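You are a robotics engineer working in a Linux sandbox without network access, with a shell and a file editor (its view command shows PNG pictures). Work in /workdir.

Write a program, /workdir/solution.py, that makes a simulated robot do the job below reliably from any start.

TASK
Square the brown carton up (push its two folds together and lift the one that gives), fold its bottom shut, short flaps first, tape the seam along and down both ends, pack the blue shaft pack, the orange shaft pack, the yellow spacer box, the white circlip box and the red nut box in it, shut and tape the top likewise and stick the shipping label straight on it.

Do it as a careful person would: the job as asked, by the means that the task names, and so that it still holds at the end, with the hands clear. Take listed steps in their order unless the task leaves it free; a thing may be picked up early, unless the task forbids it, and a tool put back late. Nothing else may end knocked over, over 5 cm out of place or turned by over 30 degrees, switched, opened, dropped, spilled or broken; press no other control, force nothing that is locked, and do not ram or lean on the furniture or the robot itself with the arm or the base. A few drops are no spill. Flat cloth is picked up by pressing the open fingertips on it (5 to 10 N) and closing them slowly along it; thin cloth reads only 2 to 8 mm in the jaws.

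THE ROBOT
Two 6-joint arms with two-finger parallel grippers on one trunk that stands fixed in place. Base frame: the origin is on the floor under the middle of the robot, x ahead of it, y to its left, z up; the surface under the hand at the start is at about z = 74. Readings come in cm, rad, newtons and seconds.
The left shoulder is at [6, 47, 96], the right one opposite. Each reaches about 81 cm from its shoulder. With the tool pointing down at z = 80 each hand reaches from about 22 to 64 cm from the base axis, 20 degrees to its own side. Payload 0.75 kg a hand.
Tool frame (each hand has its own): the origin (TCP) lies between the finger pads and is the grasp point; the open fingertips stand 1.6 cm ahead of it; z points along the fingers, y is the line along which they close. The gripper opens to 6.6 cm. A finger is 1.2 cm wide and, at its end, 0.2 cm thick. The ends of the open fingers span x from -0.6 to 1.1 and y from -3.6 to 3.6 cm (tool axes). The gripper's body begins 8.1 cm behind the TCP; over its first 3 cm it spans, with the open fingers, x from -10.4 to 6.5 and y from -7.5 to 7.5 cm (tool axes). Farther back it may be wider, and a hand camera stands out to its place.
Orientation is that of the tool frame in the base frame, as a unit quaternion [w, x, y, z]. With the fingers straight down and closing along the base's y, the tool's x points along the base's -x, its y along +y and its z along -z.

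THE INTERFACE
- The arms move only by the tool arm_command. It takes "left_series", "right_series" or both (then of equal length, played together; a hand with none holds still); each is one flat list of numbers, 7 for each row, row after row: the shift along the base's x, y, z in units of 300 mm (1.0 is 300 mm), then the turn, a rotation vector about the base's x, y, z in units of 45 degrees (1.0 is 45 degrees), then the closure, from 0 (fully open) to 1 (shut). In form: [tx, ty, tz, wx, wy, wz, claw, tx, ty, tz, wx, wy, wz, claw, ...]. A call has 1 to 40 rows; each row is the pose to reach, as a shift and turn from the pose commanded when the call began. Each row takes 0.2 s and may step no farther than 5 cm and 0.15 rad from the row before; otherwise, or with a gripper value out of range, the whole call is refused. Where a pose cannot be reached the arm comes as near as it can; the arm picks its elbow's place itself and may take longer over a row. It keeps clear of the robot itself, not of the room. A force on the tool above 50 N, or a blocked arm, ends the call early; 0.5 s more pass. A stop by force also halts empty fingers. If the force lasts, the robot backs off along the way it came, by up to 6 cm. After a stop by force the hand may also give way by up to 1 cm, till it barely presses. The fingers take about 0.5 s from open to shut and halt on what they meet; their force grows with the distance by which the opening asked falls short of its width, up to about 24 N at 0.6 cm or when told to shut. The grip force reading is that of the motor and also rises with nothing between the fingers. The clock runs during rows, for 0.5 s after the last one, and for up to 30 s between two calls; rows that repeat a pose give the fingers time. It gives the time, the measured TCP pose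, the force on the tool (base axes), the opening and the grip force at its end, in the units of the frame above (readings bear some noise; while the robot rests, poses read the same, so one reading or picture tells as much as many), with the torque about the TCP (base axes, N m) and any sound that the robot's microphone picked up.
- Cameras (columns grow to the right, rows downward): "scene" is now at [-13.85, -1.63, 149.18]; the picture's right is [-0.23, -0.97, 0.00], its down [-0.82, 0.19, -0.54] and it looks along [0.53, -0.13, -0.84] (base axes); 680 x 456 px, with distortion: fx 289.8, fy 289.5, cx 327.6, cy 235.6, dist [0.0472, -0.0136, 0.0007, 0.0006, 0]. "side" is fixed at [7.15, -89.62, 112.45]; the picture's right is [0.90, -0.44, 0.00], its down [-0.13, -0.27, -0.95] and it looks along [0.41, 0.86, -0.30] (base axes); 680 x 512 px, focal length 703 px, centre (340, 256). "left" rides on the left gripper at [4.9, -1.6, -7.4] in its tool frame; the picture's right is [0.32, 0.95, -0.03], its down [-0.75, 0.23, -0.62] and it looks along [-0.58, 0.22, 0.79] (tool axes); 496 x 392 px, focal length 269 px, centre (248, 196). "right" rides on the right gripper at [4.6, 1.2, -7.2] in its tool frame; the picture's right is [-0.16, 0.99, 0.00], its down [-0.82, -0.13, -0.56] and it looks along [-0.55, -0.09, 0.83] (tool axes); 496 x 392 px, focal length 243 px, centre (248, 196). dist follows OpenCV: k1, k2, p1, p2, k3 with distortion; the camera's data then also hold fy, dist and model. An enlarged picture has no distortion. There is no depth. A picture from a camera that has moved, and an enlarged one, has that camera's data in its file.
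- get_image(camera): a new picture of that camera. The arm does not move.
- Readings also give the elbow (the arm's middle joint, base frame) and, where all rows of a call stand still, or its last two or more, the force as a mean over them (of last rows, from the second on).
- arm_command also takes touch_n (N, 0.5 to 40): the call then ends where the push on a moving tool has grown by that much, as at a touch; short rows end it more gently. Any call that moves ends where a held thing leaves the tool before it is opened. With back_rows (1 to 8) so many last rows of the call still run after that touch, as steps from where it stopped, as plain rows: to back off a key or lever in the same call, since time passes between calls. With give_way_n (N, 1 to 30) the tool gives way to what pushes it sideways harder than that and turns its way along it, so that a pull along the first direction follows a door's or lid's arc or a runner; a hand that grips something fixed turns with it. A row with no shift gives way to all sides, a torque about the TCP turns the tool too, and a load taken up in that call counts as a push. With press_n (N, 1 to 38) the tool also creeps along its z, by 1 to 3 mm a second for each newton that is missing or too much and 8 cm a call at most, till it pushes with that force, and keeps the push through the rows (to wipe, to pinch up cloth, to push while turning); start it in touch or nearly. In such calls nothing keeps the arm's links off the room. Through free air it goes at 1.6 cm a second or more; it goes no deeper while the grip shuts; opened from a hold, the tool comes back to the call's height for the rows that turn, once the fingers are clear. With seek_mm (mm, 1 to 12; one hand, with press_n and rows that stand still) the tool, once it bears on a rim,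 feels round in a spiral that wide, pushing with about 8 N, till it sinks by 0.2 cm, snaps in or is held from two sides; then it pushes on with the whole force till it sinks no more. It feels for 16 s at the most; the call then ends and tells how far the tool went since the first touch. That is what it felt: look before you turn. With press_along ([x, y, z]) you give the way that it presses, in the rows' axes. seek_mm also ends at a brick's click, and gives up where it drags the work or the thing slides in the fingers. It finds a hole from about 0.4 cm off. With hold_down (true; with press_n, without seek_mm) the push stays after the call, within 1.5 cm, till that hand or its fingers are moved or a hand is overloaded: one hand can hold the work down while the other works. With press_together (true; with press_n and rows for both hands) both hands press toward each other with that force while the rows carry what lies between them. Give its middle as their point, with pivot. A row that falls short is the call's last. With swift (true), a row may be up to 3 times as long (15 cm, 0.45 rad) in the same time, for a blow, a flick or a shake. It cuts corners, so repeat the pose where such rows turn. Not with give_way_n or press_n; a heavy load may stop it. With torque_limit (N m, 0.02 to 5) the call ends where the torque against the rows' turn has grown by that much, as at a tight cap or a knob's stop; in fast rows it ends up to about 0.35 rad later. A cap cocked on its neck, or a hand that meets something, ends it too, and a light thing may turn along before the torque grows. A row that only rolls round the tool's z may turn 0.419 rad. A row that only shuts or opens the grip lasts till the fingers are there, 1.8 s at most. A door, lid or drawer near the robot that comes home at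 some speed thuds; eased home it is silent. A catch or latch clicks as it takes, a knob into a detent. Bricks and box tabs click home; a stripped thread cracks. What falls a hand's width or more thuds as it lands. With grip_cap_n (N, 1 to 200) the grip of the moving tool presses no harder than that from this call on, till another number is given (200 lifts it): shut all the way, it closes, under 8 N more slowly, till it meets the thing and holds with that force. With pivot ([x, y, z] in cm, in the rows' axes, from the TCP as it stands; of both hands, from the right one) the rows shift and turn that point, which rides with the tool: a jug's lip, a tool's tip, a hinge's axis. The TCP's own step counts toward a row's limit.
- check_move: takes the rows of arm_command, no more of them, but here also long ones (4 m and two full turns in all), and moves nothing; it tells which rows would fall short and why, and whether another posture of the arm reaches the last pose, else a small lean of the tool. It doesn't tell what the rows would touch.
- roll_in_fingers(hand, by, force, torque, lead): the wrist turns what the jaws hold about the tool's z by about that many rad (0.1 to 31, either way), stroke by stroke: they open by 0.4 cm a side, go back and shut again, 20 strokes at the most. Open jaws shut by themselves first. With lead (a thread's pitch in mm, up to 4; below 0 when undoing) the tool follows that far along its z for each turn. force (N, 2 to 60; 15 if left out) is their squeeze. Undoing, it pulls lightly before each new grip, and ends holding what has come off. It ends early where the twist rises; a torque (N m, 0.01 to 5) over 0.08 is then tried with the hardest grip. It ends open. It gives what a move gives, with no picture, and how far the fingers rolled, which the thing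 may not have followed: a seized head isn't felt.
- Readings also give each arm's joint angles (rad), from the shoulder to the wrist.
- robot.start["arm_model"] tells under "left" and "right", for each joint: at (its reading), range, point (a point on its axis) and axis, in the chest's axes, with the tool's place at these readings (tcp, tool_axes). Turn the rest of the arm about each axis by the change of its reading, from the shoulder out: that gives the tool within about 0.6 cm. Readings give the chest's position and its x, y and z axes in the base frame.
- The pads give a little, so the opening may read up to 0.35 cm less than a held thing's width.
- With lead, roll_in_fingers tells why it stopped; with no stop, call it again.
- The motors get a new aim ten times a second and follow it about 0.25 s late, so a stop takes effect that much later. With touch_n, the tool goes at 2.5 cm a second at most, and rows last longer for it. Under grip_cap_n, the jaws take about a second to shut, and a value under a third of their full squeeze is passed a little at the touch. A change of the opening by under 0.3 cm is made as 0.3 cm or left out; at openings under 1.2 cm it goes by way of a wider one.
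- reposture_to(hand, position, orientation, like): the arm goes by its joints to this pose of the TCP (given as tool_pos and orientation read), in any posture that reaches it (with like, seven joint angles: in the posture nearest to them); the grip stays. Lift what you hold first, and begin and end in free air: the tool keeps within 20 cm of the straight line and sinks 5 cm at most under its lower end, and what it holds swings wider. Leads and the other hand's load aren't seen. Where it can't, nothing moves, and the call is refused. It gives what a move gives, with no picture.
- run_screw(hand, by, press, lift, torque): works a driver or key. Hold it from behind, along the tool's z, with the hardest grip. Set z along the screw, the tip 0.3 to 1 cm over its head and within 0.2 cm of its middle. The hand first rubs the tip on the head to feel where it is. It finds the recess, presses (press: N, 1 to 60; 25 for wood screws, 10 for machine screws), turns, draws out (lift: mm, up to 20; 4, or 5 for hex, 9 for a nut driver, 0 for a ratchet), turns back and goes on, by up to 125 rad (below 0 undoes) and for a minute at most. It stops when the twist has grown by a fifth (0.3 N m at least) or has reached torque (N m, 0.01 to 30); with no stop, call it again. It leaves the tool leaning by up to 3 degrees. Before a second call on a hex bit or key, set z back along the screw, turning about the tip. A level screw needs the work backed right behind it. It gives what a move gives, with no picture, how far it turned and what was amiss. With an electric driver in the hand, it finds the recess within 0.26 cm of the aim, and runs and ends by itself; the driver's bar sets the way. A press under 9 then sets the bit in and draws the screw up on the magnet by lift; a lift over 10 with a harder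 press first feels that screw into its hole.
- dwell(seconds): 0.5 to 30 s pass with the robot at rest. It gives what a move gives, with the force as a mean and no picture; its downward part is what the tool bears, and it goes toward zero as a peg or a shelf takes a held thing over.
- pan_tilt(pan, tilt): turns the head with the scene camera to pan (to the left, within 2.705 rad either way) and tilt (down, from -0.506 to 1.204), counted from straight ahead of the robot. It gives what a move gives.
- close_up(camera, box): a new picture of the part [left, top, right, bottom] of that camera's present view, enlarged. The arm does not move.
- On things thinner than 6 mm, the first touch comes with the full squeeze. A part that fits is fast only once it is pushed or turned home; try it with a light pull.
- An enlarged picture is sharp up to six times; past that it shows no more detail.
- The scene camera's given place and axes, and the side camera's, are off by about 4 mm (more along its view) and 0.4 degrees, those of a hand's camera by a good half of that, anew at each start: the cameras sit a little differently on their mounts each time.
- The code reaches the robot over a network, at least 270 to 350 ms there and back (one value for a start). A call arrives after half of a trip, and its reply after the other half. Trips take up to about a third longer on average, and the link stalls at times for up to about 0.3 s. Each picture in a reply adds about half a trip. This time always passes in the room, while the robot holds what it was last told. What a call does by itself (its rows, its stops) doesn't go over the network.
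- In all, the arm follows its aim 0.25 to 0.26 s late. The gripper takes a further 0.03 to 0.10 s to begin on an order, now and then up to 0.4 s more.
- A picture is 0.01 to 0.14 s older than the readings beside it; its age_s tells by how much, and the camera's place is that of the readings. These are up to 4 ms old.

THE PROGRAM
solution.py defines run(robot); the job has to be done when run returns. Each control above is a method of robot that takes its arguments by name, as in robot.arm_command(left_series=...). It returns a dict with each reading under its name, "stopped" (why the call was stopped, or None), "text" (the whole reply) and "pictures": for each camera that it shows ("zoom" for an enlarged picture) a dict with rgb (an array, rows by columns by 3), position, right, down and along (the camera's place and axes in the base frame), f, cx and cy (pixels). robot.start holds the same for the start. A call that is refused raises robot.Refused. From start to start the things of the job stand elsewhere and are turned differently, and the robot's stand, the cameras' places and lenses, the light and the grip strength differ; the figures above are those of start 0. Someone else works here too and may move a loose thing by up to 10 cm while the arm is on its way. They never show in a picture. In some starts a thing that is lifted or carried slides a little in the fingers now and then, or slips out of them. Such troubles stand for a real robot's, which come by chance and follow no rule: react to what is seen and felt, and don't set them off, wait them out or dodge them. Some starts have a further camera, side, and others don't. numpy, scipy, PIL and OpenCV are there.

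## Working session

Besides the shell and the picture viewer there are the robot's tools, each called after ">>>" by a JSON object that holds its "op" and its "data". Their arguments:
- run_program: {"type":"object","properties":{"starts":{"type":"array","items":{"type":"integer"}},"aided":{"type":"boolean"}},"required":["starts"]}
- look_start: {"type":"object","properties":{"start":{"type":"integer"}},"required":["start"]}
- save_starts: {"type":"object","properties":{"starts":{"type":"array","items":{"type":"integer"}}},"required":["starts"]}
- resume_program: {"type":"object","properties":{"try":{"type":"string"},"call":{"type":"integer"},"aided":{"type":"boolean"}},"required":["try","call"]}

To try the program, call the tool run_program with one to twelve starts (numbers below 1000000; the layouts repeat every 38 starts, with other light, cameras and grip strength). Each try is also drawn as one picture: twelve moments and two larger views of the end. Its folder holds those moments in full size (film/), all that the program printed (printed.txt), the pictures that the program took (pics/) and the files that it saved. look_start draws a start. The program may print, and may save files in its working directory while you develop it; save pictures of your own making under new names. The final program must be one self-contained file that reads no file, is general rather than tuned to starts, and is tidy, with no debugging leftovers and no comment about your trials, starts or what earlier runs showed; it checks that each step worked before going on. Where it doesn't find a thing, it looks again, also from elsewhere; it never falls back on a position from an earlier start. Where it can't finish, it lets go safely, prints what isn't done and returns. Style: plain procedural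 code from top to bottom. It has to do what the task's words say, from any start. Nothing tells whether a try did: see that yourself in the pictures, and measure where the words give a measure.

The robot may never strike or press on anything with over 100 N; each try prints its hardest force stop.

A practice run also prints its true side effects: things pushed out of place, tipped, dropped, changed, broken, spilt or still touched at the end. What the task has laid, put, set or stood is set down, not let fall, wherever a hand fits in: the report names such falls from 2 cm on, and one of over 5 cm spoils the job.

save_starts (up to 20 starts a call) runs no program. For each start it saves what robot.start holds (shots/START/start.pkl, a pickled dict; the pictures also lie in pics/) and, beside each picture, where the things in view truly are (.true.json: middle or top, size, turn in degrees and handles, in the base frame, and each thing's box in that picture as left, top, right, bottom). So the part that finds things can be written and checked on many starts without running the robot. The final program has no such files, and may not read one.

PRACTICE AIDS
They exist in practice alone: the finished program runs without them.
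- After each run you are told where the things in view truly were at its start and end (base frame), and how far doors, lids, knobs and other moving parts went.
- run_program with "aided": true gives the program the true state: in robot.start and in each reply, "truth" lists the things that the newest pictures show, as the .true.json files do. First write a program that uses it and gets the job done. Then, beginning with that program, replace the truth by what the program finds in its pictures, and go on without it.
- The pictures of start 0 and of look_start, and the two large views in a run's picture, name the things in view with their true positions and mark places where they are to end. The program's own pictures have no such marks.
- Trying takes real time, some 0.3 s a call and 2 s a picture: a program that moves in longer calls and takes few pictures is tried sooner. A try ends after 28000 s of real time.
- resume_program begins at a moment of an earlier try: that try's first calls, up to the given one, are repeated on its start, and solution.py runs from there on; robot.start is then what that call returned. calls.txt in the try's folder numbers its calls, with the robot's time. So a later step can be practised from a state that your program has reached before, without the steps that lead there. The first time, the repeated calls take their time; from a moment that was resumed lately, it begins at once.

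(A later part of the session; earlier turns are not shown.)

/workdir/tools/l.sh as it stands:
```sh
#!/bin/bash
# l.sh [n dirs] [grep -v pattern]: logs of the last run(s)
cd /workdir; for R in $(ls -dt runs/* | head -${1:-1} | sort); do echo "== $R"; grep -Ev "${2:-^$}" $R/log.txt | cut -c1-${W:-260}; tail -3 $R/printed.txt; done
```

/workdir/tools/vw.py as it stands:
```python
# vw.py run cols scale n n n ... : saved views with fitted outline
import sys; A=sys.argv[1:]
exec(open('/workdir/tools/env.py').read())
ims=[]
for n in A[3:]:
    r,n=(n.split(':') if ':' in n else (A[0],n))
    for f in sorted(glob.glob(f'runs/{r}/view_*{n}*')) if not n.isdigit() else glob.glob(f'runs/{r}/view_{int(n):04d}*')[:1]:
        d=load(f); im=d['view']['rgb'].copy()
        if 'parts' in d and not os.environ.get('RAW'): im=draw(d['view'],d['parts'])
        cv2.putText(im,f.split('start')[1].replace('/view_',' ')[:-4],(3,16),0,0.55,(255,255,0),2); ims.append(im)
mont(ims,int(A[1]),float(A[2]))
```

```bash
cd /workdir; W=150 tools/l.sh 1 'carton fit|heard|trial|lifted|strength' | head -60
```

```text
== runs/090_start7
221  carton (30.40 -19.90 88.20) -53.00 90  {backB:1.9}
224  carton (30.40 -19.90 88.20) -53.00 90  {backB:1.9}
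226 shorts carton (30.40 -20.00 88.20) -53.00 90  {backB:1.9 leftB:105.5 rightB:109.6}
230  carton (30.40 -20.00 88.20) -53.00 90  {backB:1.9 leftB:55.1 rightB:57.5}
233 rolled l p [35.41 -6.27 95.72] dp [-0.43 -0.05 -0.07] dR [-0.9  1.5  0.5] F [-2.  10.8 10.3] w 6.55
233 rolled r p [ 39.53 -23.25  95.88] dp [0.15 0.06 0.1 ] dR [ 1.4 -1.5  0.8] F [-8.3 -5.2 14.8] w 6.52
234  carton (30.10 -20.10 88.20) -52.00 90  {backB:36.7 backwall:92.4 frontB:42.5 leftB:95.3 leftwall:87.6 rightB:96.2 rightwall:87.6}
235 ! (stopped in row 10 (right hand): the held thing left the tool; the commanded pose is now the measured one)
236 closed l p [34.94 -6.05 93.96] dp [-0.07 -0.27  0.09] dR [-0.5  0.2 -0.1] F [ 12.  -11.6   5.8] w 2.34
236 closed r p [ 40.03 -23.47  94.04] dp [-0.34  0.58  0.17] dR [ 2.1 -0.7  1. ] F [ 6.3  1.7 10.9] w 2.02
237  carton (30.20 -20.00 88.20) -52.00 90  {backB:69.1 backwall:91.9 frontB:73.1 leftB:93.2 leftwall:88.1 rightB:92.6 rightwall:88.1}
237 CKPT  t 507.30 cpu 3.46
240  carton (30.20 -20.00 88.20) -52.00 90  {backB:37.1 backwall:92.0 frontB:73.2 leftwall:88.0 rightB:93.0 rightwall:88.0}
244 astride carton (30.30 -20.00 88.20) -52.00 90  {backB:55.8 backwall:92.0 frontB:73.2 leftwall:88.0 rightB:93.0 rightwall:88.0}
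244 astride l p [31.09 -6.24 96.76] dp [ 0.13 -0.    0.64] dR [-0.4 -1.  -0.7] F [ 1.6 -1.9  7.6] w 6.59
247 out carton (30.60 -21.20 88.20) -51.00 90  {backB:53.1 frontB:64.4 leftB:88.2 rightB:88.1}
249 held l p [31.01 -6.38 93.78] dp [ 0.05 -0.15  0.27] dR [-0.4 -0.6 -0.5] F [ 1.4 -4.3 16. ] w 5.0
252  carton (30.60 -21.20 88.20) -51.00 90  {}
253 spotted red tape gun scene 0.98 0.98 [ 45.21 -44.91  77.52] -22.30
256 spotted red tape gun right 1.00 0.89 [ 44.87 -44.76  77.52] -21.90 err [-0.17 -0.06 -0.17] 0.10
259 grip red tape gun r p [ 40.68 -44.83  75.48] dp [0.06 0.04 0.06] dR [-0.4 -0.2  0. ] F [-8.1 -2.6  5. ] w 2.18
265 in hand red tape gun [ 0.01 -0.05  0.32 -0.65 13.89  0.18] 0.92 0.65 (off [ 0.07 -0.2   0.13])
266  carton (30.60 -21.60 88.20) -51.00 90  {}
267 seen true [19.15  4.06  8.51] model [18.85  3.96  8.56] sent [18.74  4.22  9.02] w 2.18 carton [ 0.06 -0.31  0.17] 0 
271 on 0.23 true [14.75 -0.13  0.14] model [14.7   0.01  0.57] sent [14.93 -0.    0.8 ] w 2.18 carton [ 0.06 -0.31  0.17] 0 
273 rolled true [14.73 -0.02  4.34] model [14.5  -0.18  5.17] sent [14.7 -0.   5.4] w 2.18 carton [ 0.06 -0.31  0.17] 1 
277 on -0.21 true [10.91  0.03  6.34] model [11.33  0.08  6.15] sent [11.3  -0.    5.94] w 2.18 carton [ 0.13 -0.37  0.17] 2 snap
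279 rolled true [-0.1  -0.07  6.24] model [ 0.37 -0.24  5.98] sent [0.   0.   6.15] w 2.18 carton [ 0.13 -0.37  0.17] 4 snap
286 in hand red tape gun [ 0.19  0.07 -0.11  0.   -0.01 -0.87] 0.92 0.60 (off [ 0.14  0.14 -0.01])
287  carton (30.70 -21.60 88.20) -51.00 90  {}
290 on 0.24 true [ 0.32 -0.22  6.28] model [ 0.38 -0.09  6.15] sent [ 0.5  -0.    6.39] w 2.18 carton [-0.18 -0.17  0.17] 5 snap
292 rolled true [-6.92  0.02  6.26] model [-6.68  0.21  6.16] sent [-7.    0.    6.15] w 2.18 carton [-0.18 -0.17  0.17] 7 snap
295 on 0.30 true [-11.91  -0.22   6.18] model [-12.39   0.06   6.15] sent [-12.5   -0.     6.45] w 2.18 carton [-0.04 -0.17  0.17] 9 snap
297 rolled true [-16.2   -0.59   4.31] model [-16.34  -0.34   4.51] sent [-15.6    0.     6.15] w 2.18 carton [-0.04 -0.17  0.17] 9 snap
300 on 0.42 true [-15.04  -0.88   2.78] model [-14.7   -0.38   3.95] sent [-15.12  -0.     4.61] w 2.23 carton [-0.04 -0.17  0.17] 9 snap
302 rolled true [-15.12  -1.8   -1.55] model [-14.31  -0.04   0.27] sent [-14.7  -0.    0.4] w 2.25 carton [-0.18 -0.17  0.17] 9 snap
306 in hand red tape gun [ 0.97 -0.19  0.19  5.33  0.28 -0.61] 0.98 0.09 (off [ 0.28 -0.12  0.18])
318  carton (30.80 -21.60 88.20) -50.00 90  {}
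319 tape [1.76 1.73 1.73 1.77 1.79 1.8  1.81 1.83 1.88 0.99 1.  ]
321  carton (30.80 -21.60 88.20) -50.00 90  {frontT:1.6}
323 held l p [30.4  -7.9  93.64] dp [-0.31 -0.24  0.12] dR [-0.4 -0.2 -0.7] F [-1.7  6.7 14.2] w 4.98
324  carton (30.80 -21.60 88.20) -50.00 90  {frontT:1.6}
325 spotted red tape gun scene 0.99 0.99 [ 45.52 -45.14  77.52] -22.50
328 spotted red tape gun right 1.00 0.90 [ 45.17 -45.01  77.52] -22.10 err [-0.17 -0.12 -0.17] -0.10
331 grip red tape gun r p [ 40.9  -45.07  75.42] dp [-0.01  0.05  0.  ] dR [-0.3  0.   0.3] F [-8.   0.4  6.1] w 2.18
337 in hand red tape gun [-0.14 -0.02  0.26 -0.56 14.2   0.25] 0.92 0.65 (off [ 0.04 -0.16  0.12])
338  carton (31.00 -21.40 88.20) -50.00 90  {}
339 seen true [19.38  4.    8.7 ] model [19.21  3.93  8.71] sent [19.19  4.04  9.14] w 2.18 carton [-0.06  0.06  0.17] 9 snapsnap
343 on 0.35 true [14.73 -0.13  0.15] model [14.7   0.04  0.59] sent [15.05 -0.    0.8 ] w 2.18 carton [-0.13  0.12  0.17] 1 
345 rolled true [14.81 -0.2   3.75] model [14.39 -0.07  5.04] sent [14.7  0.   5.4] w 2.23 carton [-0.13  0.12  0.17] 2 
349 on -0.13 true [10.62  0.01  6.39] model [11.33  0.06  6.15] sent [11.3  -0.    6.02] w 2.18 carton [-0.13  0.12  0.17] 3 
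351 rolled true [-0.44 -0.06  6.27] model [ 0.42 -0.13  5.94] sent [-0.    0.    6.15] w 2.18 carton [-0.13  0.12  0.17] 6 
358 in hand red tape gun [ 0.35  0.06 -0.09 -0.1  -0.17 -0.82] 0.92 0.60 (off [0.18 0.18 0.02])
359  carton (31.00 -21.40 88.20) -50.00 90  {backT:1.9}
362 on 0.17 true [ 0.22 -0.32  6.18] model [ 0.42 -0.15  6.15] sent [0.5  0.   6.32] w 2.18 carton [-0.03  0.05  0.17] 7 
364 rolled true [-6.98 -0.02  6.18] model [-6.74  0.26  6.14] sent [-7.    0.    6.15] w 2.18 carton [0.12 0.05 0.17] 10 
367 on 0.46 true [-11.68  -0.58   6.31] model [-12.4   -0.01   6.15] sent [-12.5   -0.     6.61] w 2.2 carton [0.12 0.05 0.17] 12 
369 rolled true [-16.5   -0.78   3.69] model [-16.38  -0.32   4.21] sent [-15.6   -0.     6.15] w 2.18 carton [-0.03  0.05  0.17] 12 
372 on 0.61 true [-14.8   -0.74   3.08] model [-14.7    0.03   4.39] sent [-15.31  -0.     4.61] w 2.23 carton [-0.03  0.05  0.17] 12 
```

```bash
cd /workdir; W=150 tools/l.sh 1 'carton fit|trial|lifted|strength' | awk '$1>=369'; for r in 088_start23 086_start0 083_start2; do echo $r; grep -E ' (on -?[0-9.]+|rolled) true \[-1[4-9]' runs/$r/log.txt | cut -c1-150; done; python3 tools/vw.py 090_start7 3 0.8 265 286 306
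```

```text
== runs/090_start7
369 rolled true [-16.5   -0.78   3.69] model [-16.38  -0.32   4.21] sent [-15.6   -0.     6.15] w 2.18 carton [-0.03  0.05  0.17] 12 
372 on 0.61 true [-14.8   -0.74   3.08] model [-14.7    0.03   4.39] sent [-15.31  -0.     4.61] w 2.23 carton [-0.03  0.05  0.17] 12 
374 on 0.57 true [-14.98  -0.92   2.68] model [-14.7    0.07   4.65] sent [-15.27  -0.     4.61] w 2.28 carton [-0.03  0.05  0.17] 12 
375 ! (heard: rip)
376 rolled true [-15.14  -2.84  -2.09] model [-14.53   0.05   0.19] sent [-14.7  -0.    0.4] w 2.32 carton [-0.03  0.05  0.17] 13 
377 ! (heard: snap)
380 in hand red tape gun [ 1.23 -0.2   0.38  4.8  -1.85 -0.58] 0.99 0.10 (off [-0.25 -0.26  0.21])
392  carton (31.00 -21.40 88.20) -50.00 90  {}
393 tape [1.74 1.73 1.73 1.77 1.79 1.81 1.81 1.84 1.88 2.6  1.67]
393 roomiest right 5.71 (6 7 25)
396 tape [2.1  2.12]
396 CKPT bringing it to the packing place t 866.10 cpu 13.42
396 CRASH ZeroDivisionError division by zero (job:2440 run:2328 <lambda>:2439)
396 CKPT end t 866.10 cpu 13.42
088_start23
320 rolled true [-15.75  -1.39   3.88] model [-16.16  -0.26   4.44] sent [-15.6    0.     6.15] w 2.18 carton [ 0.28 -0.14  0.17] 10 
323 on 0.12 true [-14.93  -1.66   2.88] model [-14.7    0.05   4.22] sent [-14.82  -0.     4.6 ] w 2.24 carton [ 0.34 -0.06  0.17] 11 
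325 rolled true [-15.09  -2.8   -1.74] model [-14.38  -0.05   0.03] sent [-14.7  -0.    0.4] w 2.26 carton [ 0.34 -0.06  0.17] 11 
599 rolled true [-15.37  -1.24   4.09] model [-16.11  -0.31   4.39] sent [-15.6   -0.     6.15] w 2.18 carton [ 0.27 16.26 -0.03] 12 snapsnap
602 on -0.06 true [-14.95  -1.16   3.  ] model [-14.7    0.02   4.19] sent [-14.64   0.     4.6 ] w 2.21 carton [ 0.27 16.26 -0.03] 13 snapsnap
604 rolled true [-15.01  -1.85  -1.34] model [-14.68  -0.15   0.2 ] sent [-14.7   0.    0.4] w 2.24 carton [ 0.27 16.26 -0.03] 15 snapsnapsnap
086_start0
307 rolled true [-16.27  -0.99   3.9 ] model [-16.35  -0.3    4.41] sent [-15.6    0.     6.15] w 2.2 carton [0.36 0.11 0.17] 9 
310 on 0.11 true [-14.88  -0.61   3.08] model [-14.7   -0.01   4.05] sent [-14.81  -0.     4.6 ] w 2.2 carton [0.36 0.11 0.17] 9 
312 rolled true [-14.88  -1.57  -2.2 ] model [-14.36  -0.12  -0.66] sent [-14.7   0.   -0.6] w 2.23 carton [0.36 0.11 0.17] 11 
083_start2
580 rolled true [-15.39  -0.73   4.08] model [-16.13  -0.29   4.57] sent [-15.6    0.     6.15] w 2.19 carton [ 0.21 16.47  0.07] 13 snap
583 on 0.05 true [-14.9   -0.65   2.59] model [-14.7    0.08   4.13] sent [-14.75  -0.     4.6 ] w 2.22 carton [ 0.21 16.47  0.07] 14 snap
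585 rolled true [-14.83  -1.45  -2.56] model [-14.54  -0.02  -0.92] sent [-14.7   0.   -0.6] w 2.26 carton [ 0.21 16.47  0.07] 16 snapsnap
```

View /workdir/v/a.png

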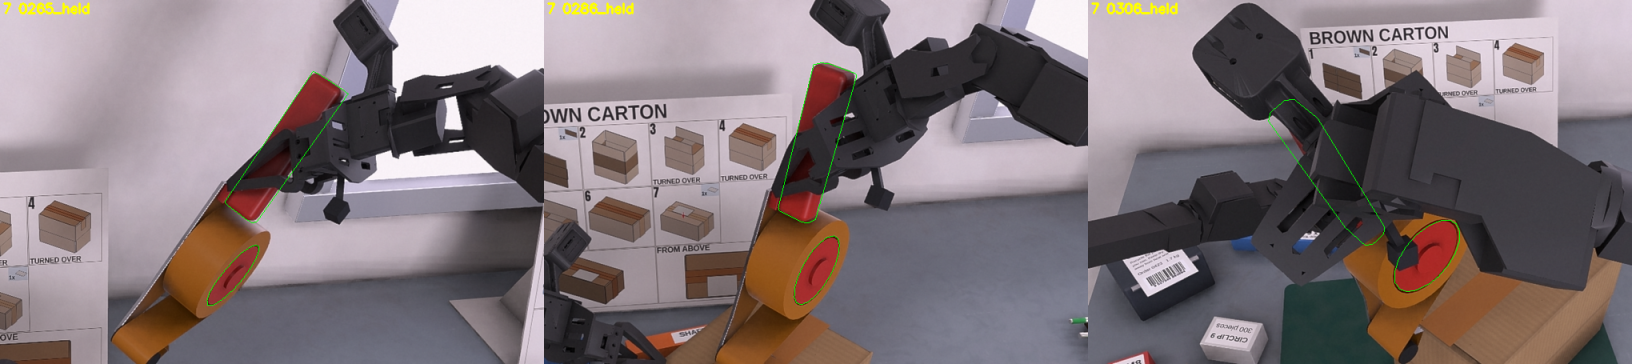

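```bash
cd /workdir && wc -l prog/*.py && cat prog/j_tape.py
```

```text
   568 prog/a_core.py
    54 prog/b_look.py
   122 prog/c_outline.py
   185 prog/d_things.py
    93 prog/dev.py
   179 prog/e_calibrate.py
   224 prog/f_square.py
    98 prog/g_carry.py
    95 prog/h_shut.py
   115 prog/i_take.py
   135 prog/j_tape.py
    48 prog/k_flip.py
   318 prog/l_pack.py
   108 prog/m_label.py
    62 prog/n_run.py
  2404 total
# ------------------------------------------------------------------ taping

# The roller's way over the carton, as rows of u, height and the gun's slant. It is set on at each second row.
UP_RIGHT_END = [(17.5, 1.0, -55), (14.7, 0.8, -55), (14.7, 5.4, -58)]
OVER_EDGE = [(16, 6.5, -55), (15, 7.8, -40)]
TO_MIDDLE = [(11.5, 7.6, -15), (11.3, 6.15, -15), (0, 6.15, -15)]
FROM_MIDDLE = [(0.5, 7.2, -10), (0.5, 6.15, -10), (-7, 6.15, 0)]
TO_LEFT_EDGE = [(-10, 6.15, 25), (-12.5, 6.15, 45), (-15.6, 6.15, 53)]
DOWN_LEFT_END = [(-15.6, 4.8, 56), (-14.7, 4.6, 57), (-14.7, 0.4, 63)]
CUT_OFF = [(-15.4, 0.4, 35), (-20, 1, 35), (-19, 12, 20)]
TAB_HEIGHTS = (3.8, 1.4)   # where the tape has to show on the ends


def gun_on_carton(along_seam, height, slant):
    """The gun's middle and axes with its roller in the plane of the seam."""
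    middle, axes, _ = things[CARTON]
    gun_axes = axes @ turn(Y, 90 - slant) @ turn(X, 90)
    return middle + axes @ [along_seam, 0, height] - gun_axes @ GUN_ROLLER, gun_axes


def taping_route(rows):
    """The right hand's poses for rows of the roller's way; with less slant where the arm would not reach."""
    def route(way, height, slant):
        return [holding_at("right", gun_on_carton(way, height, slant))]

    return [route(*most_room("right", [(way, height, share * slant) for share in np.linspace(1, 0.6, 11)], route, (*solids, *HANDS, "table"), 0.7)[1])[0]
            for way, height, slant in rows]


def route_to_gun(slant, swivel):
    return [in_frame(things[GUN], GUN_GRIP + up * Z, turn(Z, swivel) @ tool(lean(X, slant), x=X), 5.5) for up in (10, 3, 0)]


def gun_grip_choice():
    return most_room("right", itertools.product((33, 27, 21, 15), (0, 8, -8)), route_to_gun, (GUN, "table", "left"))


def beside_seam(up):
    """The pose in which one pad of the left hand holds the carton down at its far edge, out of the gun's way."""
    fingers = tool(lean(heading(-35), 58), x=-Z) @ turn(Z, -40)
    return on_carton([-4, 6.8, CARTON_HALF[2] + 0.3 + up] + FULL_OPENING / 2 * fingers[:, 1], fingers, FULL_OPENING)


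def roll_on(rows, push):
    """Sets the roller on, takes it to be touching where the arm stops short, and rolls on from there."""
    move(step=0.8, swing=4, right=taping_route(rows[:1]))
    for _ in range(2):
        move(step=0.6, swing=4, hold=2, push={"left": -22 * Z - 0.7 * push * FLAT, "right": push},
             left=[pose_sent("left")], right=taping_route(rows[1:2]))
        middle, axes = carried_frame("right")
        beyond = (middle + axes @ GUN_ROLLER - on_carton([rows[1][0], 0, rows[1][1]], axes, 0)[0]) @ unit(push)
        note_grip("right", GUN, (middle - beyond * unit(push), axes))
        dev_gun("on %.2f" % beyond)  # dev
        if beyond < 0.5:
            break
    move(step=0.6, swing=4, right=taping_route(rows[1:]))
    dev_gun("rolled")  # dev


def run_tape(force):
    """Rolls the tape up the right end, along the seam and down the left end, and cuts it."""
    move(swing=4, left=[astride_seam(-0.1, 5, 0, 17)])
    exert(left=-22 * Z)
    travel("right", taping_route([(19, 9, -22)] + UP_RIGHT_END + TO_MIDDLE + TO_LEFT_EDGE))
    see_in_hand("right")
    _, u, _ = see_shut()
    dev_gun("seen")  # dev
    link["sounds"] = ""  # dev
    move(right=taping_route(UP_RIGHT_END[:1]))
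    roll_on(UP_RIGHT_END, -force * u)
    move(step=0.8, push={"left": -22 * Z, "right": 0 * Z}, left=[pose_sent("left")], right=taping_route(OVER_EDGE))
    roll_on(TO_MIDDLE, -force * Z)
    exert(left=0 * Z)
    move(left=[astride_seam(4, 5, 0, 35)])
    travel("left", [beside_seam(up) for up in (4, 0)])
    move(step=1, left=[beside_seam(0)])
    exert(left=-22 * Z)
    move(step=0.6, push={"right": 0 * Z}, right=taping_route(FROM_MIDDLE[:1]))
    see_in_hand("right")
    _, u, _ = see_shut()
    roll_on(FROM_MIDDLE, -force * Z)
    roll_on(TO_LEFT_EDGE, -force * Z)
    roll_on(DOWN_LEFT_END, force * u)
    move(step=0.6, swing=3, right=taping_route(CUT_OFF[:1]))
    move(step=1, push={"left": -22 * Z, "right": 0 * Z}, left=[pose_sent("left")], right=taping_route(CUT_OFF[1:2]))
    move(right=taping_route(CUT_OFF[2:]))
    see_in_hand("right")
    exert(left=0 * Z)
    move(left=[beside_seam(4)])
    park("left")


def tape_shows(view, spots):
    """For each spot (u, height) in the plane of the seam, whether it is more strongly coloured than the board beside it."""
    middle, axes, _ = things[CARTON]
    logs = colour_logs(view, 2.0)
    points = np.array([[[way, side, height] for side in (-1.2, 1.2, -4.2, 4.2)] for way, height in spots])
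    pixels = project(view, middle + points @ axes.T)[0].astype(np.float32)
    strengths = cv2.remap(logs[..., 0] - logs[..., 2], pixels, None, cv2.INTER_LINEAR, borderMode=cv2.BORDER_REPLICATE)
    dev_view("tape", view, pixels=pixels); note("tape", strengths[:, :2].mean(1) / strengths[:, 2:].max(1))  # dev
    return strengths[:, :2].mean(1) > 1.35 * strengths[:, 2:].max(1)


def tape_on_top_and_left_end():
    spots = [(way, CARTON_HALF[2]) for way in range(12, -13, -3)] + [(-CARTON_HALF[0], height) for height in TAB_HEIGHTS]
    return tape_shows(look_closely(corners_of(*things[CARTON]), 3), spots)


def tape_on_right_end():
    """The scene camera cannot see this end; the right hand's can."""
    def route(back, up, slant):
        return [on_carton([END + back, 0, up], tool(lean(-X, slant), x=-Z), FULL_OPENING)]

    travel("right", route(*roomiest("right", itertools.product((6, 9), (7, 10), (25, 15, 35)), route)))
    view = look("right")
    park("right")
    return tape_shows(view, [(CARTON_HALF[0], height) for height in TAB_HEIGHTS])


def seal():
    """Shuts the carton and tapes it; again as long as the tape shows a gap."""
    forces = [7, 8.5]
    while not (held_shut() and tape_on_top_and_left_end().all() and tape_on_right_end().all()):
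        if not forces:
            raise Trouble("the tape does not lie all along the seam and down both ends")
        if length(corners_of(*things[CARTON]) - corners_of(*standing_frame(*world["taping place"]), CARTON_HALF)).max() > 2.5:
            carry_by_ends(world["taping place"])
        fold_shut()
        find(GUN)
        take("right", GUN, functools.partial(route_to_gun, *gun_grip_choice()[1]))
        as_taken = arms["right"]["grip"]
        run_tape(forces.pop(0))
        arms["right"]["grip"] = as_taken
        put_down("right", things[GUN])
        park("right")
```

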